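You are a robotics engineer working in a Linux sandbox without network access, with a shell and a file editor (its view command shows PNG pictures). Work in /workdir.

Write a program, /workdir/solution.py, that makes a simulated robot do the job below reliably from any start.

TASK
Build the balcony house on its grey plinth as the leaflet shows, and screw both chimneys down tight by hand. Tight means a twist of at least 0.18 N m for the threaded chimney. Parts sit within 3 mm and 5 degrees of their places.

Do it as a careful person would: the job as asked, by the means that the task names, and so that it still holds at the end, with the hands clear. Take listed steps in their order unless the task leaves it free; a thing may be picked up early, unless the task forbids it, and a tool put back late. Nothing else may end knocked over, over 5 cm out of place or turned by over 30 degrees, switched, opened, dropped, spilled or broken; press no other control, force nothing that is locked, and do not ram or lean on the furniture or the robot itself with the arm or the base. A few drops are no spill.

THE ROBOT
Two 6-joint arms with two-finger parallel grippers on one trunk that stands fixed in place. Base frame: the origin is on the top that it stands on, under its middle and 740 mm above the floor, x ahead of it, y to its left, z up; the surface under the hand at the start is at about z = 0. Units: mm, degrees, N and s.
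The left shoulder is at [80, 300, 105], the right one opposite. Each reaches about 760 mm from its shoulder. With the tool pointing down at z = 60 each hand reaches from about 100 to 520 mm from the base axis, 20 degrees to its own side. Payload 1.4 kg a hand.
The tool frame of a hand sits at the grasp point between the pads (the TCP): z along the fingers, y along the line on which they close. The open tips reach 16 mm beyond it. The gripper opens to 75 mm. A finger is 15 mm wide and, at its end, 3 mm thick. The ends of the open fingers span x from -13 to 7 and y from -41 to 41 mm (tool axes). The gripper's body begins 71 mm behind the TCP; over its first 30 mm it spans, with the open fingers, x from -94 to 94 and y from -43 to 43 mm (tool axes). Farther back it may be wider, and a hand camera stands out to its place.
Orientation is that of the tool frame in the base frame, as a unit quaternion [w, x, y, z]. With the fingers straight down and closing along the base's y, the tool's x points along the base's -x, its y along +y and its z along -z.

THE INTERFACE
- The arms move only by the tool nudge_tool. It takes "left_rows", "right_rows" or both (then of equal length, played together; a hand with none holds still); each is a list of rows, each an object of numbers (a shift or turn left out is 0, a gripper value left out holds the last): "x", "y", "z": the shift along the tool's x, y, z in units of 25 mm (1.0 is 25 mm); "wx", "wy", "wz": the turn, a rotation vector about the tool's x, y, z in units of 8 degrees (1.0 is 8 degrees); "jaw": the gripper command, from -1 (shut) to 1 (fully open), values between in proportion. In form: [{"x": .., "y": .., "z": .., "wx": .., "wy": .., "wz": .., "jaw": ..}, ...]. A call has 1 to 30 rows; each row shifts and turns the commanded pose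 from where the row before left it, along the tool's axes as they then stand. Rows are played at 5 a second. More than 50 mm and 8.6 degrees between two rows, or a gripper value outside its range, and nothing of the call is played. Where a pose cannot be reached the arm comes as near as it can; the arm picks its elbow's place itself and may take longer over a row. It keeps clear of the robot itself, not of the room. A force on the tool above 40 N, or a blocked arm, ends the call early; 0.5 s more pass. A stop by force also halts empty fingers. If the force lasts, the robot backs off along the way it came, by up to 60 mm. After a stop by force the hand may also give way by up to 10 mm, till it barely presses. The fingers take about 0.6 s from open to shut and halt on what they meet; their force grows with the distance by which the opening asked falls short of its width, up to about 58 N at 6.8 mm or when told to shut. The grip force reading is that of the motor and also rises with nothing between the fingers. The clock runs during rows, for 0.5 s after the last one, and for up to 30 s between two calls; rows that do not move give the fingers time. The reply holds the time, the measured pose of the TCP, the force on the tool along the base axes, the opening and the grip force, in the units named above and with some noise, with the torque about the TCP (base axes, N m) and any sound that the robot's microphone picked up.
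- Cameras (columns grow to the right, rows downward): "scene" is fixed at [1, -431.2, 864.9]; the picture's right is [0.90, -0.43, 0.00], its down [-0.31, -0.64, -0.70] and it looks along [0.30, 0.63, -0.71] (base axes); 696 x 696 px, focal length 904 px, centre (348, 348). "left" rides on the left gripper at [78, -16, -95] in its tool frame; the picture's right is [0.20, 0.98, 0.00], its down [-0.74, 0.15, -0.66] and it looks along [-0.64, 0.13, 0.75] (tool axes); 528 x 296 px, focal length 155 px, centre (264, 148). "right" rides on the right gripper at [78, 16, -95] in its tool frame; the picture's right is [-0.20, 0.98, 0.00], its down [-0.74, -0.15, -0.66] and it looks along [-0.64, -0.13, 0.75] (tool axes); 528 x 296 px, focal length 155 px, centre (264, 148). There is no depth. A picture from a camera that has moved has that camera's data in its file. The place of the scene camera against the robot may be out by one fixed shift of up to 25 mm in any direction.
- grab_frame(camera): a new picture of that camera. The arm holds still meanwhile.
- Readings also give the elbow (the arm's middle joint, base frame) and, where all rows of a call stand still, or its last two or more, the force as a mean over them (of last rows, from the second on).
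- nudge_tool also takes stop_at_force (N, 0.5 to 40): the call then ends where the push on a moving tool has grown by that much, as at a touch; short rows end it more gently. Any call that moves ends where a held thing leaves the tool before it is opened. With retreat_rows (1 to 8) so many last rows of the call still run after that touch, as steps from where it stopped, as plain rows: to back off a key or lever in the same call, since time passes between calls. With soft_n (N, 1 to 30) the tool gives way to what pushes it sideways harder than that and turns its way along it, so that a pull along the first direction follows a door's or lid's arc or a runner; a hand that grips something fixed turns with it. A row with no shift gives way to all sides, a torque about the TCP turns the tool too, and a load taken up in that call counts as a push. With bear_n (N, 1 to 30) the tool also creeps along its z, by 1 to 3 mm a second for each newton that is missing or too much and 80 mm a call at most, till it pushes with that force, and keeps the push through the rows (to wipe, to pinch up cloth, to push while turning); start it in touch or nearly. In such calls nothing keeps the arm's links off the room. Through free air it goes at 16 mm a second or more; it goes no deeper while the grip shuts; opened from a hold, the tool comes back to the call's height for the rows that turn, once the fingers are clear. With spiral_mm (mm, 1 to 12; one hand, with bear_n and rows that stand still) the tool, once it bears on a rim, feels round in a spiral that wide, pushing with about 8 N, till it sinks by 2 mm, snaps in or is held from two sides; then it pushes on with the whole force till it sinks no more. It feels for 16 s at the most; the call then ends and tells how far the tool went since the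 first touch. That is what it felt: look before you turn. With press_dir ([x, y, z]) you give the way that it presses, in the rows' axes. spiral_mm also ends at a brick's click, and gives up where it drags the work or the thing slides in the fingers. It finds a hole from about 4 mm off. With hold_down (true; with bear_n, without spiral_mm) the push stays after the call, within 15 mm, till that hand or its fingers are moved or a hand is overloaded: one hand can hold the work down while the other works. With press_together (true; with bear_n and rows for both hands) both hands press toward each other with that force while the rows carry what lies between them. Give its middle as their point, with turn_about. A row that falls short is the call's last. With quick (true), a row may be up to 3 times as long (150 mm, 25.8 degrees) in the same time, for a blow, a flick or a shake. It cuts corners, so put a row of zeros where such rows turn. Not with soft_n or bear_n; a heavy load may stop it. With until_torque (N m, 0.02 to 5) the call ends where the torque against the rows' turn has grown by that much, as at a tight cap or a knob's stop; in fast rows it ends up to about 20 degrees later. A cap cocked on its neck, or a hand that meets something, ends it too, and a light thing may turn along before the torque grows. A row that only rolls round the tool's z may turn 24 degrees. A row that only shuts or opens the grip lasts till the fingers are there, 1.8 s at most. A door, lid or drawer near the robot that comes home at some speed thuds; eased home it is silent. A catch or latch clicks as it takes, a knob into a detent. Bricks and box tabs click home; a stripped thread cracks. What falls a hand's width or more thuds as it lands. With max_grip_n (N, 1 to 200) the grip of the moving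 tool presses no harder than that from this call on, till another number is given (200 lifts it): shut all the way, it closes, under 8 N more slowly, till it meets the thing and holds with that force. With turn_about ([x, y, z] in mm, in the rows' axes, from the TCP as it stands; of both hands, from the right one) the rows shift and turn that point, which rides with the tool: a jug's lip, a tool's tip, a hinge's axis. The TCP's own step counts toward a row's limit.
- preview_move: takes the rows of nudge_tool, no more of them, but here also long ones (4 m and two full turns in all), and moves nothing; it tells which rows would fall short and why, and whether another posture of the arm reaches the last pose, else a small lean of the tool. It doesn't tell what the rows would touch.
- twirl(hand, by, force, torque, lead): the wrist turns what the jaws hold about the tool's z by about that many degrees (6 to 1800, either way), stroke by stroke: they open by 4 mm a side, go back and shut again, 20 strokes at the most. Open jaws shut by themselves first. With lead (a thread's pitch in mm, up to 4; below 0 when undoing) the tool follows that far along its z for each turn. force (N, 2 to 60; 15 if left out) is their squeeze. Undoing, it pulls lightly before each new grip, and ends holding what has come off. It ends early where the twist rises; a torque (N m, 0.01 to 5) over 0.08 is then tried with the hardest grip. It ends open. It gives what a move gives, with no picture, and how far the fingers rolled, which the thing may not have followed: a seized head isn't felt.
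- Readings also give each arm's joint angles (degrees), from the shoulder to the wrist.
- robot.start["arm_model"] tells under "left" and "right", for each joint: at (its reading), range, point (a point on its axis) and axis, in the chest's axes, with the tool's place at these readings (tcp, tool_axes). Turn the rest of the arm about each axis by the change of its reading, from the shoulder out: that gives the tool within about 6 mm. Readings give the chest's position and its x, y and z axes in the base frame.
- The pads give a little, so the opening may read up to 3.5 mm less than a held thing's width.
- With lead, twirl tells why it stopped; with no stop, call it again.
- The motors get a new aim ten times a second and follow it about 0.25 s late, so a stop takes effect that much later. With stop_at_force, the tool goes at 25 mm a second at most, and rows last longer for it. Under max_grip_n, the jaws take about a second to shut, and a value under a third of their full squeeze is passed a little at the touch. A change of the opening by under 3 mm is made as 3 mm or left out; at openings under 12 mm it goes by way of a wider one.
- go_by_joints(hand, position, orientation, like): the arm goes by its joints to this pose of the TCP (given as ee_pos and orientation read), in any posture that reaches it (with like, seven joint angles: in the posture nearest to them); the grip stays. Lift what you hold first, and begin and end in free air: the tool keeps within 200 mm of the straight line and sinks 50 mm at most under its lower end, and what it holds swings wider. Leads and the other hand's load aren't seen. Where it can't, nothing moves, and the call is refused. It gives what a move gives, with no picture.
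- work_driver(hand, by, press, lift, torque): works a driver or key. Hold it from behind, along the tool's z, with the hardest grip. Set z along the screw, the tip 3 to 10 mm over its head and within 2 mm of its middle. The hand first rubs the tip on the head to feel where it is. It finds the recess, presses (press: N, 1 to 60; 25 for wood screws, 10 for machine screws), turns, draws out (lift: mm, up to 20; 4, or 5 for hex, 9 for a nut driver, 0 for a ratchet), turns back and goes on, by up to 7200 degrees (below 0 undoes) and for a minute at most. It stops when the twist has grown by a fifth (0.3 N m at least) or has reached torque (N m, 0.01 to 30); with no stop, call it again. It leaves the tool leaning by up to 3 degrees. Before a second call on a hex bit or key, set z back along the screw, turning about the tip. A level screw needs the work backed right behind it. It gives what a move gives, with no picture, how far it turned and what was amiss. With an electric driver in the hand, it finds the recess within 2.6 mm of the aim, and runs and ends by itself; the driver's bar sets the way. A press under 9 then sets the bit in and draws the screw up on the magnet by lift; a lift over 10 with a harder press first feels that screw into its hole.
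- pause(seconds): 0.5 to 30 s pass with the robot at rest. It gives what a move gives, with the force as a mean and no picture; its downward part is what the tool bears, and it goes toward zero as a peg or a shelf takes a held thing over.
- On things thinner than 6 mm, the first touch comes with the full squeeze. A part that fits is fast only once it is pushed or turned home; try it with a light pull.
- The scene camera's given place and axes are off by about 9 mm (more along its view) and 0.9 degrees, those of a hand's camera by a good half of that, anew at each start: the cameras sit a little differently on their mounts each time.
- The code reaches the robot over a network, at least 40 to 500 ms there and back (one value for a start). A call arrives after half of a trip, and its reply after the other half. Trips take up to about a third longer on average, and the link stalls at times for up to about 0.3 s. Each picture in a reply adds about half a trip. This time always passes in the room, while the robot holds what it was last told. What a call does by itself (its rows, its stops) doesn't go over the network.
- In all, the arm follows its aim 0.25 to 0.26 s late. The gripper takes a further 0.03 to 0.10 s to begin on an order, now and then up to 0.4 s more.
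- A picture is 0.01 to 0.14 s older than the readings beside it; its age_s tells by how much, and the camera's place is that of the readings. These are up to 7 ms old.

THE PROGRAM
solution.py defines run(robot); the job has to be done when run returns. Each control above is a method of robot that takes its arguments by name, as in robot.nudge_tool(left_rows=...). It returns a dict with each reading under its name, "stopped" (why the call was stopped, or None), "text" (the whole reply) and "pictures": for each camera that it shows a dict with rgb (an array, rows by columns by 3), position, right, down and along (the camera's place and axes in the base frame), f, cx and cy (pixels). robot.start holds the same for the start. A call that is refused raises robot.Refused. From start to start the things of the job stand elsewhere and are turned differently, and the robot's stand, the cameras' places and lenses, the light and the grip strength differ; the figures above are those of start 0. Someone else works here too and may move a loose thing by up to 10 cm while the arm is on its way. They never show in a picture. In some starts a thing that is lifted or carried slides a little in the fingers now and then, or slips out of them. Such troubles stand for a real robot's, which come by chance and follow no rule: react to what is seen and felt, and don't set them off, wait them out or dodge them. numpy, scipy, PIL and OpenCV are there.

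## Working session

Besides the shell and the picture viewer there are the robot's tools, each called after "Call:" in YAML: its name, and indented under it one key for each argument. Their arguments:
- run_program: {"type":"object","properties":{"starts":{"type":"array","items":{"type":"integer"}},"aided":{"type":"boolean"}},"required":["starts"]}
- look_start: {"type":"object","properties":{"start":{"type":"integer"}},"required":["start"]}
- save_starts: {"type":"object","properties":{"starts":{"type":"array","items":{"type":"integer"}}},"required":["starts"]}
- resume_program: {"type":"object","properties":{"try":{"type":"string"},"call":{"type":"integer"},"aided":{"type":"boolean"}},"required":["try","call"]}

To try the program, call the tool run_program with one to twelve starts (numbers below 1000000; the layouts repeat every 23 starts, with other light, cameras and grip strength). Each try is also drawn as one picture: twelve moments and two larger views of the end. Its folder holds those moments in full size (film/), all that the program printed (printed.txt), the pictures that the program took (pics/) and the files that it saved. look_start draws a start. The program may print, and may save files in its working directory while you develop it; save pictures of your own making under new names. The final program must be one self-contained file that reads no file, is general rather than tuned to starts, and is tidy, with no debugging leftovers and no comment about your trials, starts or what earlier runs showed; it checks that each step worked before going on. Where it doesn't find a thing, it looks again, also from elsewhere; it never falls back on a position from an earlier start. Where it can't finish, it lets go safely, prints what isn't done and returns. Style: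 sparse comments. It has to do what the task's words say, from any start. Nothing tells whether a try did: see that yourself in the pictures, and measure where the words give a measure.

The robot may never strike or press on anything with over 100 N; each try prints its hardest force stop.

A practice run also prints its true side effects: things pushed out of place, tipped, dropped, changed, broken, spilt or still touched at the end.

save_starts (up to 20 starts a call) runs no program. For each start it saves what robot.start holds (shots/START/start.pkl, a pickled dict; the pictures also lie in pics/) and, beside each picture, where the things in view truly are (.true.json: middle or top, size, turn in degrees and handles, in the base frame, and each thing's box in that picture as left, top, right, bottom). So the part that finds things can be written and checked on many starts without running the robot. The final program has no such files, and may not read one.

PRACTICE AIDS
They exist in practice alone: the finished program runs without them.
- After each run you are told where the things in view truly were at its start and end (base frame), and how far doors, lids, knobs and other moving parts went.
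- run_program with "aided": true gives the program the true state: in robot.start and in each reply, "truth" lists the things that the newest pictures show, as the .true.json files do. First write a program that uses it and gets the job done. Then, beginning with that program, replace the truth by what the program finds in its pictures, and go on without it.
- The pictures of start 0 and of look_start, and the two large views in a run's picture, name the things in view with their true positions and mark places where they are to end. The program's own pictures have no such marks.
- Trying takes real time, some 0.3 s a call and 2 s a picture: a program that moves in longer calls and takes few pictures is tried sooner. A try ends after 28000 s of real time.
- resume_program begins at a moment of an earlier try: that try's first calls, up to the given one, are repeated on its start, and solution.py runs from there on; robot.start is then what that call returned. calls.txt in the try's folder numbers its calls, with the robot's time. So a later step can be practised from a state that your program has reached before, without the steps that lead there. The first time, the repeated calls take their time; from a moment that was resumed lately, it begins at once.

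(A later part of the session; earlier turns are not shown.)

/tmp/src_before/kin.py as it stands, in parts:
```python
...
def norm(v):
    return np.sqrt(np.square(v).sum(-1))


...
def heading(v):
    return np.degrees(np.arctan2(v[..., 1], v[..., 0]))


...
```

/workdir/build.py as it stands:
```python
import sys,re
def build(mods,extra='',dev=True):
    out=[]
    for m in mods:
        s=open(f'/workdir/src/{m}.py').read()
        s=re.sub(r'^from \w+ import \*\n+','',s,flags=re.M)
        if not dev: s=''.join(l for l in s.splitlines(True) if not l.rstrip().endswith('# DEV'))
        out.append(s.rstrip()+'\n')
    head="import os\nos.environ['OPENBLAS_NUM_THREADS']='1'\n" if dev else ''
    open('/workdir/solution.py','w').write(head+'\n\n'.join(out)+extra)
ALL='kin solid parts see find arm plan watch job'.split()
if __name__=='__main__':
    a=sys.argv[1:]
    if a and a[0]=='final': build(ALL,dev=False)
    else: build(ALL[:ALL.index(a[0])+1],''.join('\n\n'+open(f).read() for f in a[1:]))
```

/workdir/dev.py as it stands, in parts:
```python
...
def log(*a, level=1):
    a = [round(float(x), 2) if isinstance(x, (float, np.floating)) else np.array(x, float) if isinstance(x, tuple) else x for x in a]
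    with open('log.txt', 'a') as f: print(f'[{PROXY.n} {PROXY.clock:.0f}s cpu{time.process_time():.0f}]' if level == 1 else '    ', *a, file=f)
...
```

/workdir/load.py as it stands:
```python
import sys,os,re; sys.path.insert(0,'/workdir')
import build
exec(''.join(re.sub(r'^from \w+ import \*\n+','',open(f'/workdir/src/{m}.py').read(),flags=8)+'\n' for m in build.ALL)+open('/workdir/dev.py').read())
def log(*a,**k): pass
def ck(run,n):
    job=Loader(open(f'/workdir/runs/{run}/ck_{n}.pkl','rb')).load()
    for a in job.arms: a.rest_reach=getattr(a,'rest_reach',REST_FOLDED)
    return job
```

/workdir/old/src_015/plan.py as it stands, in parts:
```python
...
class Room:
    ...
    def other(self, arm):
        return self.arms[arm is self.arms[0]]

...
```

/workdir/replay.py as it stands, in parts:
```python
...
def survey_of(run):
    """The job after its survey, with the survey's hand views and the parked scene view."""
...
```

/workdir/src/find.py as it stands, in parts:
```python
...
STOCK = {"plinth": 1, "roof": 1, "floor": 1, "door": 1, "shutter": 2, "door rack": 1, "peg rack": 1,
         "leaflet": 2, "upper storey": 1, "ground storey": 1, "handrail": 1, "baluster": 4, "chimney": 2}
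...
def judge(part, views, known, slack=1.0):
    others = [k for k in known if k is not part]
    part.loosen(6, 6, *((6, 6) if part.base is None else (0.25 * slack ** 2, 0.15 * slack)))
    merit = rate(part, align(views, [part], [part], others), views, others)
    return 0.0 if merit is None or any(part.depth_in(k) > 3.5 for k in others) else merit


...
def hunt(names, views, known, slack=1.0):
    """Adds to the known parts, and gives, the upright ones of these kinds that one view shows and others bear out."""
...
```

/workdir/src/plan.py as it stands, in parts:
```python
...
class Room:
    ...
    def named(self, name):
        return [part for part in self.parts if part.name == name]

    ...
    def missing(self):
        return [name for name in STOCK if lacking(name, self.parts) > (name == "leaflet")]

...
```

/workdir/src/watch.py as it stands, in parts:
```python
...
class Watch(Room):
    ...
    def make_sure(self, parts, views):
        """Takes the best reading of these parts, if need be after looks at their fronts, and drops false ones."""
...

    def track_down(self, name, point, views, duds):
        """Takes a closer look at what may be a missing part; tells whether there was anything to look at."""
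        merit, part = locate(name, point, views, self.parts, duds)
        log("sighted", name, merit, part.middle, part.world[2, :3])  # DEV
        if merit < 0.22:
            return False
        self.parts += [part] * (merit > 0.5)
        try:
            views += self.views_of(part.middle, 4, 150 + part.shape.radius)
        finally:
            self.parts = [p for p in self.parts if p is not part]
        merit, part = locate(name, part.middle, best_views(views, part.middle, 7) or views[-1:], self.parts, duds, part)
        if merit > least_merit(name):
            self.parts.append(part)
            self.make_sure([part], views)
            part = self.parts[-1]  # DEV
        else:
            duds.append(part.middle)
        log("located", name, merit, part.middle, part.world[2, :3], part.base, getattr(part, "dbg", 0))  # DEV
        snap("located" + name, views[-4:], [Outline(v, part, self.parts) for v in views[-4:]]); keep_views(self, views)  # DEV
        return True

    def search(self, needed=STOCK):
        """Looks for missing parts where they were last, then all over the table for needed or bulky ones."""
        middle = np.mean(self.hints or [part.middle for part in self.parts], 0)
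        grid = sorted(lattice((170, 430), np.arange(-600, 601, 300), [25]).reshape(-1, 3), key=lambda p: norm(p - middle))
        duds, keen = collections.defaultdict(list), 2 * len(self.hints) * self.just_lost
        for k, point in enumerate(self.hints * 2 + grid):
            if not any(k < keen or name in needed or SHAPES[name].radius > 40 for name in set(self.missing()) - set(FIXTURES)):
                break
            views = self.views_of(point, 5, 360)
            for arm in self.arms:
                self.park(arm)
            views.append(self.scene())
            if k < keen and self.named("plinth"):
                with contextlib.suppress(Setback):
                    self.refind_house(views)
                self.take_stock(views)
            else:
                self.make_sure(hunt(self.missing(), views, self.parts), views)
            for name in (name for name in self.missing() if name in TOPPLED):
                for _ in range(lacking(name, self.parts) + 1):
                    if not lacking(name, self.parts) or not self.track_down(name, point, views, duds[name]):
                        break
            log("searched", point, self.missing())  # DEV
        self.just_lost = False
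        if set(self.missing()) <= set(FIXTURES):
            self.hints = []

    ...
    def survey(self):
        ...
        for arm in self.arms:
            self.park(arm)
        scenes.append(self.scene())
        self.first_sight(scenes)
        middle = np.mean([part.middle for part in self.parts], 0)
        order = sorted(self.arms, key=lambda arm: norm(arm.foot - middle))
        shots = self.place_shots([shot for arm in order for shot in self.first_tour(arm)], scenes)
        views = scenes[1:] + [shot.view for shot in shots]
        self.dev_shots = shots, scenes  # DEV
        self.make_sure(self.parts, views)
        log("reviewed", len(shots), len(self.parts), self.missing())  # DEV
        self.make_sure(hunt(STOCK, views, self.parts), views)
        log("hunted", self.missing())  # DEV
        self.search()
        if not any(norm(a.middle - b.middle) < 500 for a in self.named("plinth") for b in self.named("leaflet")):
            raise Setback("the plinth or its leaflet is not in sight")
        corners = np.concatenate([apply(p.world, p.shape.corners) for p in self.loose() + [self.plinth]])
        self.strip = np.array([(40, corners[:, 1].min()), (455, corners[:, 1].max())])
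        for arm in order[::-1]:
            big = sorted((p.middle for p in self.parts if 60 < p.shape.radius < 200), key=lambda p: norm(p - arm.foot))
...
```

```bash
cd /workdir && cat ed.py && python - <<'E'
from ed import *
import re
p='src/watch.py'; s=open(p).read()
s=s.replace('''    def track_down(self, name, point, views, duds):
''','''    def refind_leaflets(self, views):
        """Seeks the leaflets anew, and keeps the better reading of each."""
        known, others = self.named("leaflet"), [part for part in self.parts if part.name != "leaflet"]
        self.parts = others[:]
        for part in sorted(known + hunt(["leaflet"], views, others[:]), key=lambda part: -judge(part, views, others)):
            log("leaflet", part in known, part.T[:2, 3], heading(part.T[:, 0]), getattr(part, "dbg", 0))  # DEV
            if all(norm(part.middle - other.middle) > 350 for other in self.named("leaflet")):
                self.parts.append(part)

    def track_down(self, name, point, views, duds):
''')
s=s.replace('''        self.dev_shots = shots, scenes  # DEV
        self.make_sure(self.parts, views)
''','''        self.dev_shots = shots, scenes  # DEV
        self.refind_leaflets(views)
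        self.make_sure(self.parts, views)
''')
s=s.replace("self.make_sure(hunt(STOCK, views, self.parts), views)","self.make_sure(hunt(self.missing(), views, self.parts), views)")
open(p,'w').write(s)
E
grep -n "def missing" -A6 src/plan.py; grep -n "leaflet" src/plan.py src/job.py src/arm.py; cat dev.py
```

```text
def sub(f,a,b,c=1):
    f=f if '/' in f or f.endswith('.py') else f'/workdir/src/{f}.py'
    s=open(f).read(); assert s.count(a)>=1,(f,a); open(f,'w').write(s.replace(a,b,c))
def swap(f,start,end,new):
    f=f if '/' in f or f.endswith('.py') else f'/workdir/src/{f}.py'
    s=open(f).read(); i=s.index(start); j=s.index(end,i+len(start)) if end else len(s); open(f,'w').write(s[:i]+new+s[j:])
266:    def missing(self):
267-        return [name for name in STOCK if lacking(name, self.parts) > (name == "leaflet")]
268-
269-    @property
270-    def unknown_height(self):
271-        """How high things may reach that are not in the model."""
272-        sizes = [2 * SHAPES[name].radius + 15 for name in self.missing() if name not in FIXTURES]
src/plan.py:68:# The leaflet's order. A part has its seat on a host, meets its guide at entry above the seat,
src/plan.py:94:    if name == "leaflet":
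src/plan.py:267:        return [name for name in STOCK if lacking(name, self.parts) > (name == "leaflet")]
import pickle, time, json, sys, io, traceback
cv2.setNumThreads(1)
np.set_printoptions(precision=2, suppress=True, linewidth=220, legacy='1.25')
sys.path.insert(0, '/workdir')
from vw import overlay, mont
NAME={'house plinth':'plinth','ground storey':'ground storey','upper storey':'upper storey','balcony floor':'floor','tiled roof':'roof','handrail':'handrail','baluster':'baluster','threaded chimney':'chimney','house door':'door','balcony shutter':'shutter'}
import ctypes; TRIM = ctypes.CDLL(None).malloc_trim
class Enough(BaseException): pass
class Proxy:
    def __init__(s, robot): s.r = robot; s.n = 0; s.start = robot.start; s.Refused = robot.Refused; s.clock = 0; s.truth = None
    def __getattr__(s, name):
        def call(**k):
            if os.path.exists('/workdir/STOP') or os.path.exists('STOP'): raise Enough('stop file')
            TRIM(0)
            out = getattr(s.r, name)(**k); s.n += 1; s.clock = out.get('clock', s.clock); s.truth = out.get('truth', s.truth)
            TRUTH.append((s.n, [(NAME[t['name']], t['centre'], t['yaw']) for t in s.truth or [] if t['name'] in NAME]))
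            if out.get('stopped'): log('STOPPED', out['stopped'])
            for line in out.get('text', '').splitlines():
                if not line.startswith(('clock', 'left_', 'right_', 'chest', 'stopped', 'stops so far')) and 'joints allow' not in line and name != 'grab_frame': log('HEARD', line[:200])
            return out
        return call
PROXY = None; TRUTH = []
def log(*a, level=1):
    a = [round(float(x), 2) if isinstance(x, (float, np.floating)) else np.array(x, float) if isinstance(x, tuple) else x for x in a]
    with open('log.txt', 'a') as f: print(f'[{PROXY.n} {PROXY.clock:.0f}s cpu{time.process_time():.0f}]' if level == 1 else '    ', *a, file=f)
def snap(tag, views, outlines=()):
    mont([overlay(v, outlines, size=(520, 400)) for v in views], 3, f's_{PROXY.n:04d}_{tag.replace(" ", "")}.jpg')
class Saver(pickle.Pickler):
    def persistent_id(s, o):
        if isinstance(o, Proxy): return 'PROXY'
        if isinstance(o, type) and globals().get(o.__name__) is o: return o.__name__
        if isinstance(o, Shape):
            for k, v in SHAPES.items():
                if v is o: return 'shape:' + k
class Loader(pickle.Unpickler):
    def persistent_load(s, k): return SHAPES[k[6:]] if k.startswith('shape:') else globals()[k]
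def save(o, name):
    with open(name, 'wb') as f: Saver(f).dump(o)
def checkpoint(job):
    job.dev_shots = None; save(job, f'ck_{PROXY.n}.pkl')
def versus_truth(job):
    out = []
    for p in job.parts:
        c = [t for t in PROXY.truth or [] if NAME.get(t['name']) == p.name]
        if c:
            t = min(c, key=lambda t: norm(p.middle - t['centre'])); d = p.middle - t['centre']
            out.append(f"{p.name[:3]} {d[0]:.0f},{d[1]:.0f},{d[2]:.0f}" + (f"/{wrap(heading(p.world[:, 0]) - t['yaw'], 360 / SYMMETRY.get(p.name, 1)):.0f}" if p.name != 'baluster' else ''))
    log('vs truth', ' | '.join(out))
def relative_truth(job, part, step):
    tr = PROXY.truth or []
    pl = [t for t in tr if t['name'] == 'house plinth']; c = [t for t in tr if NAME.get(t['name']) == part.name]
    if pl and c:
        t = min(c, key=lambda t: norm(part.middle - t['centre'])); P = shift(np.subtract(pl[0]['centre'], (0, 0, 106))) @ rz(pl[0]['yaw'])
        seat = apply(inv(job.plinth.world) @ job.seat(step), part.shape.middle)
        log('   TRUE rel', apply(inv(P), t['centre']) - seat, wrap(t['yaw'] - pl[0]['yaw']), 'tilt', t.get('tilt'), 'est', apply(inv(job.plinth.world), part.middle) - seat, rotvec((inv(job.plinth.world) @ part.world)[:3, :3]) if part.name not in SYMMETRY else '', 'plinth', pl[0]['centre'], pl[0]['yaw'])
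MOVES = []
def record(arm, n): MOVES.append((PROXY.n, arm.hand, n, getattr(arm, 'wanted', arm.q), arm.q, arm.aim, arm.sag, arm.force, arm.held.name if arm.held else None))
def keep_views(job, views):
    if len([f for f in os.listdir('.') if f.startswith('views_')]) < 8: save((job, views, PROXY.truth), f'views_{PROXY.n}.pkl')
def final_truth(job):
    seen = {}
    for t in PROXY.truth or []: seen[t['name'], tuple(t['centre'])] = t
    pl = [t for t in seen.values() if t['name'] == 'house plinth'][0]
    P = shift(np.subtract(pl['centre'], (0, 0, 106))) @ rz(pl['yaw'])
    log('FINAL', ' | '.join(f"{NAME[t['name']][:3]} {np.round(apply(inv(P), t['centre']), 1)} {wrap(t['yaw'] - pl['yaw']):.0f} t{t.get('tilt')}" for t in seen.values() if t['name'] in NAME))
CFG = json.load(open('/workdir/cfg.json'))
START = os.getcwd().split('start')[-1]
LUCK = np.random.default_rng([CFG.get('seed', 0), int(START) if START.isdigit() else 0])
_haul, _advance = Job.haul, Job.advance
def haul(self, arm, tool, droop=0.0):
    name = arm.held.name; self.dev_drops = getattr(self, 'dev_drops', [])
    if self.dev_drops.count(name) < CFG.get('inject', {}).get(START, []).count(name[:3]) and self.leg.final:
        self.dev_drops.append(name)
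        path = self.low_route(arm, tool, droop); k = min(len(path) - 2, int(len(path) * LUCK.uniform(0.4, 1.4)))
        arm.play(path[:k]); log('INJECT', name, k, len(path), arm.held.middle)
        arm.play(path[k:k + 2], arm.width + 12); arm.jaws(0)
        raise Setback('injected drop')
    _haul(self, arm, tool, droop)
def advance(self, step):
    if STEPS.index(step) >= CFG.get('steps', 99) or PROXY.clock > CFG.get('clock', 1e9): raise Enough('enough')
    if CFG.get('noscrew') and START in CFG['noscrew'] and step in self.fitted: return self.tight.add(step)
    self.dev_shoves = getattr(self, 'dev_shoves', [])
    if START in CFG.get('shove', []) and step.name in getattr(self, 'dev_drops', []) and step.name not in self.dev_shoves:
        c = [p for p in self.loose() if p.name == step.name]
        if c: self.dev_shoves.append(step.name); self.shove_next = True; raise Stuck(c[-1])
    _advance(self, step)
Job.haul, Job.advance = haul, advance
def run(robot):
    global PROXY
    PROXY = Proxy(robot)
    try:
        if robot.start.get('clock', 1) > 0:
            f = open('/workdir/resume.txt').read().split(); PROXY.n = int(f[1])
            job = Loader(open(f'/workdir/runs/{f[0]}/ck_{f[1]}.pkl', 'rb')).load()
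            job.amiss = set()
            if CFG.get('recover'): job.recover(job.undone()[0])
            if CFG.get('confirm'): job.confirm(list(job.fitted)[-1])
        else:
            job = Job(PROXY)
        job.build()
        job.finish()
        if PROXY.truth and not job.undone(): final_truth(job)
    except (Exception, Enough): log(traceback.format_exc())
    pickle.dump(MOVES, open('moves.pkl', 'wb')); pickle.dump(TRUTH, open('truth.pkl', 'wb'))
```

```bash
cd /workdir && python build.py job dev.py && cat > t13.py <<'E'
exec(open('/workdir/replay.py').read())
import time
runs=sorted((r.split('/')[-1] for p in sys.argv[2:] for r in glob.glob(f'runs/{p}*')),key=lambda r:int(r.split('start')[1])%23)
f=lambda p:(*p.T[:2,3].round().astype(int).tolist(),round(float(heading(p.T[:,0]))))
for run in runs[int(sys.argv[1])::2]:
    job,views,scene=survey_of(run); t=time.process_time()
    a=[f(L) for L in job.named('leaflet')]; old=job.named('leaflet')
    job.refind_leaflets([scene]+views)
    print('%02d'%(int(run.split('start')[1])%23),run[9:],a,'->',[(f(L),L in old,round(float(L.dbg[0]),2),round(float(L.dbg[1]),2)) for L in job.named('leaflet')],'%.1fs'%(time.process_time()-t),flush=True)
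E
(timeout 550 python t13.py 0 035 036 > /tmp/a.txt 2>&1 & timeout 550 python t13.py 1 035 036 > /tmp/b.txt 2>&1; wait); sort /tmp/a.txt /tmp/b.txt
```

```text
00 138 [(646, 168, -90)] -> [((630, 163, -90), False, 0.61, 0.8)] 2.2s
01 139 [(669, -200, -88)] -> [((640, -196, -88), False, 0.38, 0.81)] 3.4s
02 140 [(656, 118, -92)] -> [((632, 103, -90), False, 0.75, 0.83)] 2.2s
03 141 [(657, -216, -90)] -> [((629, -203, -90), False, 0.76, 0.85)] 2.6s
04 142 [(619, -189, -93)] -> [((620, -216, -91), False, 0.52, 0.81)] 2.6s
05 143 [(630, 236, -88)] -> [((622, 238, -87), False, 0.77, 0.84)] 2.6s
06 144 [(662, 209, -90)] -> [((643, 201, -90), False, 0.75, 0.83), ((593, -481, -90), False, 0.7, 0.77)] 3.0s
07 145 [(629, -229, -93), (599, -876, -89)] -> [((611, -235, -94), False, 0.83, 0.83), ((597, -877, -89), True, 0.52, 0.73)] 2.7s
08 146 [(606, 150, -90)] -> [((605, 150, -90), False, 0.71, 0.83)] 2.6s
09 124 [(653, 215, -90)] -> [((636, 200, -90), False, 0.74, 0.8)] 2.1s
10 125 [(642, 83, -93)] -> [((635, 98, -90), False, 0.77, 0.8)] 2.3s
11 126 [(603, 184, -93)] -> [((640, 203, -90), False, 0.75, 0.83), ((592, -479, -90), False, 0.7, 0.75)] 4.4s
11 126 [(636, -477, -90), (649, 204, -89)] -> [((641, 202, -90), False, 0.75, 0.83), ((644, -479, -90), True, 0.37, 0.67)] 3.1s
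12 127 [(655, -187, -90), (594, -860, -90)] -> [((593, -866, -90), True, 0.51, 0.69), ((620, -192, -84), False, 0.34, 0.81)] 3.6s
13 128 [(640, -191, -91), (584, -886, -90)] -> [((629, -191, -91), False, 0.76, 0.83), ((583, -887, -90), True, 0.69, 0.7)] 3.2s
14 129 [(634, 162, -91)] -> [((610, 166, -91), False, 0.74, 0.81)] 2.3s
15 130 [(638, -208, -87)] -> [((633, -208, -89), False, 0.51, 0.75)] 2.4s
16 131 [(652, -192, -90)] -> [((626, -192, -90), False, 0.71, 0.81), ((589, -885, -88), False, 0.47, 0.69)] 2.1s
17 132 [(643, 121, -87), (598, -574, -90)] -> [((600, -579, -89), False, 0.69, 0.75), ((632, 114, -88), False, 0.61, 0.81)] 2.6s
18 133 [(628, 97, -90)] -> [((628, 96, -89), False, 0.71, 0.82)] 2.3s
19 134 [(601, -882, -88), (657, -203, -90)] -> [((641, -201, -90), False, 0.79, 0.82), ((599, -883, -88), True, 0.48, 0.7)] 2.9s
20 135 [(642, 220, -91)] -> [((634, 199, -90), False, 0.77, 0.82)] 2.3s
21 136 [(635, 158, -88)] -> [((621, 141, -88), False, 0.77, 0.79), ((619, -472, -88), False, 0.45, 0.74)] 2.4s
22 137 [(654, 91, -91)] -> [((638, 91, -90), False, 0.72, 0.82)] 2.4s
```

```bash
cd /workdir && cat cfg.json && df -h /workdir | tail -1
```

```text
{"clock":4000}
/dev/vda        252G   19G   63G  24% /
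```

Call:
run_program:
  starts: [155,139,127,142,159,160,161,162,163,164,178,185]
  aided: true

```text
start 155: the program ran to its end; ended at 1341 s after 979 calls; force stops 0; side effects: none; picture: runs/038_start155/film.png
truly, at the start (base frame, mm): house plinth middle [385.0, 102.0, 106.0], turned -92.0 degrees; ground storey middle [271.0, 468.0, 35.0], turned 158.0 degrees; balcony floor middle [307.0, 310.0, 9.0], turned -93.0 degrees; upper storey middle [471.0, 292.0, 36.0], turned -90.0 degrees; tiled roof middle [593.0, 463.0, 18.0], turned 164.0 degrees; house door middle [430.0, -105.0, 38.0], turned -90.0 degrees; balcony shutter middle [430.0, -47.0, 38.0], turned -90.0 degrees; balcony shutter middle [430.0, -163.0, 38.0], turned -90.0 degrees; baluster middle [498.0, -207.0, 20.0], turned -130.0 degrees; baluster middle [278.0, 138.0, 20.0], turned 19.0 degrees; baluster middle [491.0, 112.0, 20.0], turned 45.0 degrees; baluster middle [473.0, -4.0, 20.0], turned 87.0 degrees; handrail middle [396.0, 290.0, 6.0], turned 84.0 degrees; threaded chimney middle [160.0, 89.0, 15.0], turned 148.0 degrees; threaded chimney middle [191.0, 25.0, 15.0], turned 91.0 degrees; bus roof middle [380.0, -305.0, 13.0], turned 0.0 degrees
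truly, at the end (base frame, mm): house plinth middle [335.0, 89.0, 106.0], turned -75.0 degrees; ground storey middle [362.0, 96.0, 55.0], turned -76.0 degrees; balcony floor middle [340.0, 91.0, 99.0], turned -76.0 degrees; upper storey middle [363.0, 96.0, 133.0], turned -75.0 degrees; tiled roof middle [363.0, 96.0, 187.0], turned 104.0 degrees; house door middle [347.0, 92.0, 57.0], turned -76.0 degrees; balcony shutter middle [340.0, 122.0, 133.0], turned -75.0 degrees; balcony shutter middle [356.0, 63.0, 133.0], turned -76.0 degrees; baluster middle [309.0, 64.0, 118.0], turned -46.0 degrees; baluster middle [318.0, 30.0, 118.0], turned 115.0 degrees; baluster middle [291.0, 134.0, 118.0], turned 32.0 degrees; baluster middle [300.0, 100.0, 118.0], turned 22.0 degrees; handrail middle [305.0, 82.0, 135.0], turned -75.0 degrees; threaded chimney middle [351.0, 140.0, 220.0], turned -168.0 degrees; threaded chimney middle [374.0, 52.0, 220.0], turned 142.0 degrees; bus chassis middle [215.0, -580.0, 19.0], turned -90.0 degrees
Setback: the baluster slipped out of the fingers
Setback: the roof slipped out of the fingers
The house is built and both chimneys are tight.

start 139: the program ran to its end; ended at 1258 s after 874 calls; force stops 0; side effects: none; picture: runs/038_start139/film.png
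truly, at the start (base frame, mm): house plinth middle [384.0, -216.0, 106.0], turned -91.0 degrees; ground storey middle [114.0, -7.0, 35.0], turned 96.0 degrees; balcony floor middle [348.0, 7.0, 9.0], turned -92.0 degrees; upper storey middle [498.0, -169.0, 36.0], turned -94.0 degrees; tiled roof middle [513.0, 127.0, 18.0], turned 30.0 degrees; house door middle [430.0, -405.0, 38.0], turned -90.0 degrees; balcony shutter middle [430.0, -347.0, 38.0], turned -90.0 degrees; balcony shutter middle [430.0, -463.0, 38.0], turned -90.0 degrees; baluster middle [557.0, -494.0, 20.0], turned 163.0 degrees; baluster middle [497.0, -320.0, 20.0], turned -62.0 degrees; baluster middle [271.0, -176.0, 20.0], turned -49.0 degrees; baluster middle [605.0, -444.0, 20.0], turned 168.0 degrees; handrail middle [338.0, 185.0, 6.0], turned 119.0 degrees; threaded chimney middle [244.0, -223.0, 15.0], turned 150.0 degrees; threaded chimney middle [285.0, -363.0, 15.0], turned 92.0 degrees; lacquer tin middle [490.0, 345.0, 31.0], turned -90.0 degrees
truly, at the end (base frame, mm): house plinth middle [396.0, -200.0, 106.0], turned -126.0 degrees; ground storey middle [418.0, -215.0, 55.0], turned -126.0 degrees; balcony floor middle [400.0, -202.0, 99.0], turned -126.0 degrees; upper storey middle [418.0, -216.0, 133.0], turned -126.0 degrees; tiled roof middle [418.0, -215.0, 187.0], turned 54.0 degrees; house door middle [406.0, -206.0, 57.0], turned -126.0 degrees; balcony shutter middle [423.0, -183.0, 133.0], turned -126.0 degrees; balcony shutter middle [387.0, -231.0, 133.0], turned -126.0 degrees; baluster middle [338.0, -224.0, 118.0], turned -143.0 degrees; baluster middle [381.0, -166.0, 118.0], turned -41.0 degrees; baluster middle [402.0, -137.0, 118.0], turned -50.0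 degrees; baluster middle [360.0, -195.0, 118.0], turned 173.0 degrees; handrail middle [370.0, -180.0, 135.0], turned 54.0 degrees; threaded chimney middle [445.0, -180.0, 220.0], turned 55.0 degrees; threaded chimney middle [392.0, -253.0, 220.0], turned 54.0 degrees; bus bonnet middle [222.0, -605.0, 14.0], turned -90.0 degrees
Setback: a part has been moved
The house is built and both chimneys are tight.

start 127: the program ran to its end; ended at 1454 s after 871 calls; force stops 0; side effects: none; picture: runs/038_start127/film.png
truly, at the start (base frame, mm): house plinth middle [373.0, -220.0, 106.0], turned -88.0 degrees; ground storey middle [566.0, 175.0, 35.0], turned 128.0 degrees; balcony floor middle [271.0, -16.0, 9.0], turned -161.0 degrees; upper storey middle [491.0, -31.0, 36.0], turned -84.0 degrees; tiled roof middle [290.0, 248.0, 18.0], turned -166.0 degrees; house door middle [430.0, -405.0, 38.0], turned -90.0 degrees; balcony shutter middle [430.0, -347.0, 38.0], turned -90.0 degrees; balcony shutter middle [430.0, -463.0, 38.0], turned -90.0 degrees; baluster middle [492.0, -286.0, 20.0], turned 61.0 degrees; baluster middle [508.0, -249.0, 20.0], turned -81.0 degrees; baluster middle [247.0, -154.0, 20.0], turned 119.0 degrees; handrail middle [398.0, -39.0, 6.0], turned -94.0 degrees; threaded chimney middle [242.0, -235.0, 15.0], turned 30.0 degrees; threaded chimney middle [232.0, -363.0, 15.0], turned -90.0 degrees; lacquer tin middle [490.0, 345.0, 31.0], turned -90.0 degrees; lacquer tin middle [590.0, 330.0, 31.0], turned -90.0 degrees
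truly, at the end (base frame, mm): house plinth middle [376.0, -187.0, 106.0], turned -122.0 degrees; ground storey middle [399.0, -201.0, 55.0], turned -122.0 degrees; balcony floor middle [380.0, -191.0, 99.0], turned -122.0 degrees; upper storey middle [399.0, -202.0, 133.0], turned -122.0 degrees; tiled roof middle [399.0, -202.0, 187.0], turned 58.0 degrees; house door middle [386.0, -192.0, 57.0], turned -122.0 degrees; balcony shutter middle [401.0, -168.0, 133.0], turned -122.0 degrees; balcony shutter middle [370.0, -220.0, 133.0], turned -122.0 degrees; baluster middle [339.0, -186.0, 118.0], turned 72.0 degrees; baluster middle [320.0, -217.0, 118.0], turned -19.0 degrees; baluster middle [358.0, -156.0, 118.0], turned -93.0 degrees; baluster middle [378.0, -125.0, 118.0], turned 113.0 degrees; handrail middle [349.0, -172.0, 135.0], turned -122.0 degrees; threaded chimney middle [424.0, -164.0, 220.0], turned 61.0 degrees; threaded chimney middle [376.0, -240.0, 220.0], turned -36.0 degrees; bus bonnet middle [222.0, -605.0, 14.0], turned -90.0 degrees
Setback: a part has been moved
The house is built and both chimneys are tight.

start 142: the program ran to its end; ended at 1540 s after 1128 calls; force stops 0; side effects: none; picture: runs/038_start142/film.png
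truly, at the start (base frame, mm): house plinth middle [412.0, -196.0, 106.0], turned -105.0 degrees; ground storey middle [182.0, 181.0, 35.0], turned 90.0 degrees; balcony floor middle [296.0, 1.0, 9.0], turned -93.0 degrees; upper storey middle [470.0, 23.0, 36.0], turned -88.0 degrees; tiled roof middle [364.0, 216.0, 18.0], turned -112.0 degrees; house door middle [430.0, -405.0, 38.0], turned -90.0 degrees; balcony shutter middle [430.0, -347.0, 38.0], turned -90.0 degrees; balcony shutter middle [430.0, -463.0, 38.0], turned -90.0 degrees; baluster middle [277.0, -355.0, 20.0], turned 152.0 degrees; baluster middle [258.0, -182.0, 20.0], turned 43.0 degrees; baluster middle [319.0, -390.0, 6.0], turned -90.0 degrees; baluster middle [228.0, -251.0, 20.0], turned 45.0 degrees; handrail middle [416.0, 24.0, 6.0], turned 88.0 degrees; threaded chimney middle [161.0, -108.0, 15.0], turned 101.0 degrees; threaded chimney middle [218.0, -349.0, 15.0], turned -124.0 degrees; lacquer tin middle [490.0, 345.0, 31.0], turned -90.0 degrees
truly, at the end (base frame, mm): house plinth middle [393.0, -187.0, 106.0], turned -124.0 degrees; ground storey middle [417.0, -202.0, 55.0], turned -124.0 degrees; balcony floor middle [398.0, -189.0, 99.0], turned -125.0 degrees; upper storey middle [416.0, -201.0, 133.0], turned -124.0 degrees; tiled roof middle [416.0, -201.0, 187.0], turned -124.0 degrees; house door middle [405.0, -193.0, 57.0], turned -124.0 degrees; balcony shutter middle [421.0, -168.0, 133.0], turned -124.0 degrees; balcony shutter middle [386.0, -218.0, 133.0], turned -124.0 degrees; baluster middle [356.0, -182.0, 118.0], turned -124.0 degrees; baluster middle [398.0, -124.0, 118.0], turned 39.0 degrees; baluster middle [336.0, -212.0, 118.0], turned 11.0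 degrees; baluster middle [377.0, -153.0, 118.0], turned 45.0 degrees; handrail middle [368.0, -167.0, 135.0], turned 55.0 degrees; threaded chimney middle [441.0, -165.0, 220.0], turned -32.0 degrees; threaded chimney middle [391.0, -240.0, 220.0], turned -89.0 degrees; wheel set middle [225.0, -688.0, 20.0], turned -90.0 degrees
Setback: the chimney could not be reached
The house is built and both chimneys are tight.

start 159: the program ran to its end; ended at 1036 s after 765 calls; force stops 0; side effects: none; picture: runs/038_start159/film.png
truly, at the start (base frame, mm): house plinth middle [413.0, 201.0, 106.0], turned -176.0 degrees; ground storey middle [199.0, 516.0, 35.0], turned 80.0 degrees; balcony floor middle [376.0, 398.0, 9.0], turned -87.0 degrees; upper storey middle [547.0, 550.0, 36.0], turned 112.0 degrees; tiled roof middle [391.0, 596.0, 18.0], turned 111.0 degrees; house door middle [430.0, -5.0, 38.0], turned -90.0 degrees; balcony shutter middle [430.0, 53.0, 38.0], turned -90.0 degrees; balcony shutter middle [430.0, -63.0, 38.0], turned -90.0 degrees; baluster middle [293.0, 12.0, 20.0], turned -14.0 degrees; baluster middle [482.0, 82.0, 20.0], turned 43.0 degrees; baluster middle [349.0, -130.0, 20.0], turned -22.0 degrees; baluster middle [455.0, -109.0, 20.0], turned -92.0 degrees; handrail middle [169.0, 228.0, 6.0], turned 86.0 degrees; threaded chimney middle [289.0, 289.0, 15.0], turned -142.0 degrees; threaded chimney middle [245.0, 195.0, 15.0], turned -22.0 degrees; bus bumper middle [407.0, -286.0, 7.0], turned -90.0 degrees
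truly, at the end (base frame, mm): house plinth middle [388.0, 190.0, 106.0], turned -162.0 degrees; ground storey middle [395.0, 165.0, 55.0], turned -162.0 degrees; balcony floor middle [389.0, 185.0, 99.0], turned -163.0 degrees; upper storey middle [396.0, 164.0, 133.0], turned -162.0 degrees; tiled roof middle [395.0, 164.0, 187.0], turned 18.0 degrees; house door middle [391.0, 178.0, 57.0], turned -162.0 degrees; balcony shutter middle [419.0, 189.0, 133.0], turned -162.0 degrees; balcony shutter middle [363.0, 168.0, 133.0], turned -162.0 degrees; baluster middle [394.0, 226.0, 118.0], turned -117.0 degrees; baluster middle [430.0, 237.0, 118.0], turned 45.0 degrees; baluster middle [327.0, 205.0, 118.0], turned 58.0 degrees; baluster middle [361.0, 216.0, 118.0], turned -43.0 degrees; handrail middle [377.0, 221.0, 135.0], turned -163.0 degrees; threaded chimney middle [439.0, 177.0, 220.0], turned -110.0 degrees; threaded chimney middle [354.0, 150.0, 220.0], turned -73.0 degrees; bus chassis middle [215.0, -480.0, 19.0], turned -90.0 degrees
The house is built and both chimneys are tight.

start 160: the program ran to its end; ended at 1075 s after 865 calls; force stops 0; side effects: none; picture: runs/038_start160/film.png
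truly, at the start (base frame, mm): house plinth middle [425.0, 123.0, 106.0], turned 16.0 degrees; ground storey middle [89.0, 445.0, 35.0], turned 130.0 degrees; balcony floor middle [314.0, 325.0, 9.0], turned -86.0 degrees; upper storey middle [426.0, 319.0, 36.0], turned -107.0 degrees; tiled roof middle [368.0, 531.0, 18.0], turned -90.0 degrees; house door middle [430.0, -105.0, 38.0], turned -90.0 degrees; balcony shutter middle [430.0, -47.0, 38.0], turned -90.0 degrees; balcony shutter middle [430.0, -163.0, 38.0], turned -90.0 degrees; baluster middle [309.0, -164.0, 20.0], turned 96.0 degrees; baluster middle [275.0, 69.0, 20.0], turned -6.0 degrees; baluster middle [492.0, -78.0, 20.0], turned -165.0 degrees; baluster middle [513.0, -145.0, 20.0], turned -69.0 degrees; handrail middle [453.0, -2.0, 6.0], turned -7.0 degrees; threaded chimney middle [216.0, 144.0, 15.0], turned 125.0 degrees; threaded chimney middle [285.0, 206.0, 15.0], turned 13.0 degrees; bus roof middle [380.0, -305.0, 13.0], turned 0.0 degrees
truly, at the end (base frame, mm): house plinth middle [431.0, 152.0, 106.0], turned -65.0 degrees; ground storey middle [456.0, 164.0, 55.0], turned -65.0 degrees; balcony floor middle [436.0, 155.0, 99.0], turned -66.0 degrees; upper storey middle [457.0, 165.0, 133.0], turned -65.0 degrees; tiled roof middle [457.0, 164.0, 187.0], turned 115.0 degrees; house door middle [443.0, 158.0, 57.0], turned -65.0 degrees; balcony shutter middle [430.0, 185.0, 133.0], turned -65.0 degrees; balcony shutter middle [455.0, 131.0, 133.0], turned -65.0 degrees; baluster middle [424.0, 91.0, 118.0], turned 113.0 degrees; baluster middle [379.0, 189.0, 118.0], turned 6.0 degrees; baluster middle [395.0, 157.0, 118.0], turned -174.0 degrees; baluster middle [409.0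, 124.0, 118.0], turned -83.0 degrees; handrail middle [402.0, 140.0, 135.0], turned -65.0 degrees; threaded chimney middle [475.0, 124.0, 220.0], turned 60.0 degrees; threaded chimney middle [437.0, 205.0, 220.0], turned -59.0 degrees; bus chassis middle [215.0, -580.0, 19.0], turned -90.0 degrees
The house is built and both chimneys are tight.

start 161: the program ran to its end; ended at 1049 s after 766 calls; force stops 0; side effects: none; picture: runs/038_start161/film.png
truly, at the start (base frame, mm): house plinth middle [428.0, 203.0, 106.0], turned 176.0 degrees; ground storey middle [123.0, 483.0, 35.0], turned 105.0 degrees; balcony floor middle [238.0, 409.0, 9.0], turned -92.0 degrees; upper storey middle [452.0, 362.0, 36.0], turned -54.0 degrees; tiled roof middle [484.0, 558.0, 18.0], turned -113.0 degrees; house door middle [430.0, -5.0, 38.0], turned -90.0 degrees; balcony shutter middle [430.0, 53.0, 38.0], turned -90.0 degrees; balcony shutter middle [430.0, -63.0, 38.0], turned -90.0 degrees; baluster middle [303.0, 235.0, 20.0], turned -113.0 degrees; baluster middle [239.0, 127.0, 20.0], turned -104.0 degrees; baluster middle [501.0, 4.0, 20.0], turned 94.0 degrees; baluster middle [465.0, 81.0, 20.0], turned -96.0 degrees; handrail middle [160.0, 680.0, 6.0], turned -125.0 degrees; threaded chimney middle [216.0, 249.0, 15.0], turned 14.0 degrees; threaded chimney middle [298.0, 35.0, 15.0], turned -2.0 degrees; bus bumper middle [407.0, -286.0, 7.0], turned -90.0 degrees
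truly, at the end (base frame, mm): house plinth middle [416.0, 179.0, 106.0], turned -166.0 degrees; ground storey middle [423.0, 152.0, 55.0], turned -166.0 degrees; balcony floor middle [416.0, 174.0, 99.0], turned -166.0 degrees; upper storey middle [423.0, 153.0, 133.0], turned -166.0 degrees; tiled roof middle [423.0, 153.0, 187.0], turned -166.0 degrees; house door middle [419.0, 167.0, 57.0], turned -166.0 degrees; balcony shutter middle [448.0, 174.0, 133.0], turned -166.0 degrees; balcony shutter middle [391.0, 160.0, 133.0], turned -166.0 degrees; baluster middle [425.0, 215.0, 118.0], turned -97.0 degrees; baluster middle [390.0, 206.0, 118.0], turned 81.0 degrees; baluster middle [355.0, 197.0, 118.0], turned 130.0 degrees; baluster middle [460.0, 223.0, 118.0], turned -110.0 degrees; handrail middle [408.0, 210.0, 135.0], turned -166.0 degrees; threaded chimney middle [379.0, 141.0, 220.0], turned -80.0 degrees; threaded chimney middle [466.0, 163.0, 220.0], turned -26.0 degrees; wheel set middle [317.0, -288.0, 20.0], turned -90.0 degrees
The house is built and both chimneys are tight.

start 162: the program ran to its end; ended at 1231 s after 927 calls; force stops 0; side effects: none; picture: runs/038_start162/film.png
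truly, at the start (base frame, mm): house plinth middle [384.0, -216.0, 106.0], turned -91.0 degrees; ground storey middle [114.0, -7.0, 35.0], turned 96.0 degrees; balcony floor middle [348.0, 7.0, 9.0], turned -92.0 degrees; upper storey middle [498.0, -169.0, 36.0], turned -94.0 degrees; tiled roof middle [513.0, 127.0, 18.0], turned 30.0 degrees; house door middle [430.0, -405.0, 38.0], turned -90.0 degrees; balcony shutter middle [430.0, -347.0, 38.0], turned -90.0 degrees; balcony shutter middle [430.0, -463.0, 38.0], turned -90.0 degrees; baluster middle [557.0, -494.0, 20.0], turned 163.0 degrees; baluster middle [497.0, -320.0, 20.0], turned -62.0 degrees; baluster middle [271.0, -176.0, 20.0], turned -49.0 degrees; handrail middle [338.0, 185.0, 6.0], turned 119.0 degrees; threaded chimney middle [244.0, -223.0, 15.0], turned 150.0 degrees; threaded chimney middle [285.0, -363.0, 15.0], turned 92.0 degrees; lacquer tin middle [490.0, 345.0, 31.0], turned -90.0 degrees; bus bonnet middle [222.0, -605.0, 14.0], turned -90.0 degrees
truly, at the end (base frame, mm): house plinth middle [400.0, -197.0, 106.0], turned -124.0 degrees; ground storey middle [422.0, -213.0, 55.0], turned -124.0 degrees; balcony floor middle [404.0, -200.0, 99.0], turned -124.0 degrees; upper storey middle [422.0, -212.0, 133.0], turned -124.0 degrees; tiled roof middle [422.0, -212.0, 187.0], turned 56.0 degrees; balcony shutter middle [426.0, -179.0, 133.0], turned -124.0 degrees; balcony shutter middle [392.0, -229.0, 133.0], turned -124.0 degrees; baluster middle [342.0, -223.0, 118.0], turned 11.0 degrees; baluster middle [382.0, -164.0, 118.0], turned -36.0 degrees; baluster middle [403.0, -134.0, 118.0], turned -54.0 degrees; baluster middle [363.0, -193.0, 118.0], turned 66.0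 degrees; handrail middle [373.0, -178.0, 135.0], turned 56.0 degrees; threaded chimney middle [448.0, -176.0, 220.0], turned 58.0 degrees; threaded chimney middle [398.0, -250.0, 220.0], turned 45.0 degrees; bus bonnet middle [222.0, -605.0, 14.0], turned -90.0 degrees; wheel set middle [225.0, -688.0, 20.0], turned -90.0 degrees
Setback: the baluster has slid in the fingers, or its place has moved
Setback: a part has been moved
The house is built and both chimneys are tight.

start 163: the program ran to its end; ended at 1643 s after 994 calls; force stops 0; side effects: none; picture: runs/038_start163/film.png
truly, at the start (base frame, mm): house plinth middle [363.0, 122.0, 106.0], turned -91.0 degrees; ground storey middle [254.0, 496.0, 35.0], turned -111.0 degrees; balcony floor middle [210.0, 302.0, 9.0], turned 161.0 degrees; upper storey middle [617.0, 406.0, 36.0], turned -43.0 degrees; tiled roof middle [409.0, 497.0, 18.0], turned -71.0 degrees; house door middle [430.0, -105.0, 38.0], turned -90.0 degrees; balcony shutter middle [430.0, -47.0, 38.0], turned -90.0 degrees; balcony shutter middle [430.0, -163.0, 38.0], turned -90.0 degrees; baluster middle [510.0, 141.0, 20.0], turned 120.0 degrees; baluster middle [378.0, 294.0, 20.0], turned 1.0 degrees; baluster middle [379.0, 11.0, 20.0], turned 159.0 degrees; baluster middle [318.0, 11.0, 20.0], turned -10.0 degrees; handrail middle [467.0, 245.0, 6.0], turned -98.0 degrees; threaded chimney middle [225.0, 13.0, 15.0], turned 13.0 degrees; threaded chimney middle [216.0, 85.0, 15.0], turned -97.0 degrees; bus roof middle [380.0, -305.0, 13.0], turned 0.0 degrees
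truly, at the end (base frame, mm): house plinth middle [378.0, 137.0, 106.0], turned -70.0 degrees; ground storey middle [404.0, 146.0, 55.0], turned -70.0 degrees; balcony floor middle [384.0, 140.0, 99.0], turned -70.0 degrees; upper storey middle [405.0, 146.0, 133.0], turned -70.0 degrees; tiled roof middle [405.0, 146.0, 187.0], turned 110.0 degrees; house door middle [390.0, 141.0, 57.0], turned -70.0 degrees; balcony shutter middle [381.0, 168.0, 133.0], turned -70.0 degrees; balcony shutter middle [400.0, 113.0, 133.0], turned -71.0 degrees; baluster middle [367.0, 76.0, 118.0], turned 126.0 degrees; baluster middle [330.0, 178.0, 118.0], turned -176.0 degrees; baluster middle [355.0, 110.0, 118.0], turned 157.0 degrees; baluster middle [343.0, 145.0, 118.0], turned -8.0 degrees; handrail middle [349.0, 127.0, 135.0], turned 111.0 degrees; threaded chimney middle [420.0, 104.0, 220.0], turned 64.0 degrees; threaded chimney middle [390.0, 189.0, 220.0], turned -115.0 degrees; bus chassis middle [215.0, -580.0, 19.0], turned -90.0 degrees
Setback: the ground storey slipped out of the fingers
Setback: the roof slipped out of the fingers
The house is built and both chimneys are tight.

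start 164: the program ran to its end; ended at 1182 s after 805 calls; force stops 0; side effects: none; picture: runs/038_start164/film.png
truly, at the start (base frame, mm): house plinth middle [365.0, -190.0, 106.0], turned 2.0 degrees; ground storey middle [171.0, 199.0, 35.0], turned 72.0 degrees; balcony floor middle [268.0, 33.0, 9.0], turned 18.0 degrees; upper storey middle [479.0, 11.0, 36.0], turned -97.0 degrees; tiled roof middle [373.0, 252.0, 18.0], turned -73.0 degrees; house door middle [430.0, -405.0, 38.0], turned -90.0 degrees; balcony shutter middle [430.0, -347.0, 38.0], turned -90.0 degrees; balcony shutter middle [430.0, -463.0, 38.0], turned -90.0 degrees; baluster middle [299.0, -288.0, 20.0], turned -50.0 degrees; baluster middle [314.0, -343.0, 20.0], turned 97.0 degrees; baluster middle [509.0, -256.0, 20.0], turned 107.0 degrees; handrail middle [418.0, -13.0, 6.0], turned -90.0 degrees; threaded chimney middle [170.0, -194.0, 15.0], turned -61.0 degrees; threaded chimney middle [221.0, -168.0, 15.0], turned -138.0 degrees; lacquer tin middle [490.0, 345.0, 31.0], turned -90.0 degrees; lacquer tin middle [590.0, 330.0, 31.0], turned -90.0 degrees
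truly, at the end (base frame, mm): house plinth middle [388.0, -181.0, 106.0], turned -13.0 degrees; ground storey middle [395.0, -154.0, 55.0], turned -13.0 degrees; balcony floor middle [388.0, -176.0, 99.0], turned -13.0 degrees; upper storey middle [395.0, -155.0, 133.0], turned -14.0 degrees; tiled roof middle [395.0, -154.0, 187.0], turned 166.0 degrees; baluster middle [327.0, -200.0, 118.0], turned -124.0 degrees; handrail middle [380.0, -213.0, 135.0], turned 167.0 degrees; threaded chimney middle [438.0, -165.0, 220.0], turned -19.0 degrees; threaded chimney middle [350.0, -144.0, 220.0], turned -96.0 degrees; bus bonnet middle [222.0, -605.0, 14.0], turned -90.0 degrees; wheel set middle [225.0, -688.0, 20.0], turned -90.0 degrees; wheel set middle [317.0, -688.0, 20.0], turned -90.0 degrees; bus roof middle [380.0, -605.0, 13.0], turned 0.0 degrees; bus bumper middle [407.0, -686.0, 7.0], turned -90.0 degrees; bus chassis middle [215.0, -880.0, 19.0], turned -90.0 degrees
Setback: a part has been moved
Setback: a part has been moved
Setback: a part has been moved
Setback: a part has been moved
The house is built and both chimneys are tight.

start 178: the program ran to its end; ended at 1430 s after 833 calls; force stops 0; side effects: none; picture: runs/038_start178/film.png
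truly, at the start (base frame, mm): house plinth middle [385.0, 102.0, 106.0], turned -92.0 degrees; ground storey middle [271.0, 468.0, 35.0], turned 158.0 degrees; balcony floor middle [307.0, 310.0, 9.0], turned -93.0 degrees; upper storey middle [471.0, 292.0, 36.0], turned -90.0 degrees; tiled roof middle [593.0, 463.0, 18.0], turned 164.0 degrees; house door middle [430.0, -105.0, 38.0], turned -90.0 degrees; balcony shutter middle [430.0, -47.0, 38.0], turned -90.0 degrees; balcony shutter middle [430.0, -163.0, 38.0], turned -90.0 degrees; baluster middle [278.0, 138.0, 20.0], turned 19.0 degrees; baluster middle [491.0, 112.0, 20.0], turned 45.0 degrees; baluster middle [473.0, -4.0, 20.0], turned 87.0 degrees; handrail middle [396.0, 290.0, 6.0], turned 84.0 degrees; threaded chimney middle [160.0, 89.0, 15.0], turned 148.0 degrees; threaded chimney middle [191.0, 25.0, 15.0], turned 91.0 degrees; bus roof middle [380.0, -305.0, 13.0], turned 0.0 degrees; bus bumper middle [407.0, -386.0, 7.0], turned -90.0 degrees
truly, at the end (base frame, mm): house plinth middle [337.0, 101.0, 106.0], turned -77.0 degrees; ground storey middle [365.0, 107.0, 55.0], turned -77.0 degrees; balcony floor middle [342.0, 102.0, 99.0], turned -77.0 degrees; upper storey middle [364.0, 107.0, 133.0], turned -77.0 degrees; tiled roof middle [365.0, 107.0, 187.0], turned 103.0 degrees; house door middle [350.0, 103.0, 57.0], turned -77.0 degrees; balcony shutter middle [343.0, 133.0, 133.0], turned -77.0 degrees; balcony shutter middle [356.0, 75.0, 133.0], turned -77.0 degrees; baluster middle [317.0, 40.0, 118.0], turned -46.0 degrees; baluster middle [293.0, 146.0, 118.0], turned -17.0 degrees; baluster middle [302.0, 110.0, 118.0], turned 39.0 degrees; baluster middle [309.0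, 76.0, 118.0], turned 15.0 degrees; handrail middle [305.0, 93.0, 135.0], turned -78.0 degrees; threaded chimney middle [354.0, 151.0, 220.0], turned -165.0 degrees; threaded chimney middle [375.0, 63.0, 220.0], turned 145.0 degrees; bus chassis middle [215.0, -580.0, 19.0], turned -90.0 degrees
Setback: the chimney is not where it was
The house is built and both chimneys are tight.

start 185: the program ran to its end; ended at 940 s after 548 calls; force stops 0; side effects: none; picture: runs/038_start185/film.png
truly, at the start (base frame, mm): house plinth middle [384.0, -216.0, 106.0], turned -91.0 degrees; ground storey middle [114.0, -7.0, 35.0], turned 96.0 degrees; balcony floor middle [348.0, 7.0, 9.0], turned -92.0 degrees; upper storey middle [498.0, -169.0, 36.0], turned -94.0 degrees; tiled roof middle [513.0, 127.0, 18.0], turned 30.0 degrees; house door middle [430.0, -405.0, 38.0], turned -90.0 degrees; balcony shutter middle [430.0, -347.0, 38.0], turned -90.0 degrees; balcony shutter middle [430.0, -463.0, 38.0], turned -90.0 degrees; baluster middle [557.0, -494.0, 20.0], turned 163.0 degrees; baluster middle [497.0, -320.0, 20.0], turned -62.0 degrees; baluster middle [271.0, -176.0, 20.0], turned -49.0 degrees; baluster middle [605.0, -444.0, 20.0], turned 168.0 degrees; handrail middle [338.0, 185.0, 6.0], turned 119.0 degrees; threaded chimney middle [244.0, -223.0, 15.0], turned 150.0 degrees; threaded chimney middle [285.0, -363.0, 15.0], turned 92.0 degrees; lacquer tin middle [490.0, 345.0, 31.0], turned -90.0 degrees
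truly, at the end (base frame, mm): house plinth middle [402.0, -207.0, 106.0], turned -128.0 degrees; ground storey middle [425.0, -224.0, 55.0], turned -128.0 degrees; balcony floor middle [406.0, -211.0, 99.0], turned -127.0 degrees; upper storey middle [424.0, -225.0, 133.0], turned -128.0 degrees; tiled roof middle [513.0, 127.0, 18.0], turned 30.0 degrees; house door middle [413.0, -216.0, 57.0], turned -128.0 degrees; balcony shutter middle [431.0, -191.0, 134.0], turned -128.0 degrees; balcony shutter middle [394.0, -239.0, 134.0], turned -128.0 degrees; baluster middle [545.0, -464.0, 7.0], turned -151.0 degrees; baluster middle [387.0, -174.0, 118.0], turned -39.0 degrees; baluster middle [409.0, -145.0, 118.0], turned -52.0 degrees; baluster middle [529.0, -465.0, 7.0], turned -151.0 degrees; handrail middle [338.0, 185.0, 6.0], turned 119.0 degrees; threaded chimney middle [244.0, -223.0, 15.0], turned 150.0 degrees; threaded chimney middle [285.0, -363.0, 15.0], turned 92.0 degrees; bus bonnet middle [222.0, -605.0, 14.0], turned -90.0 degrees
Setback: the floor slipped out of the fingers
Setback: the baluster slipped out of the fingers
Setback: the baluster is hemmed in
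Setback: the baluster is hemmed in
Setback: the baluster is hemmed in
Setback: the baluster is hemmed in
Setback: the baluster is hemmed in
Setback: the baluster is hemmed in
Setback: the baluster is hemmed in
Setback: the baluster is hemmed in
Setback: the baluster is hemmed in
Setback: the baluster is hemmed in
Setback: the baluster is hemmed in
Setback: the baluster is hemmed in
Not done: baluster not fitted, baluster not fitted, handrail not fitted, roof not fitted, chimney not fitted, chimney not fitted
```

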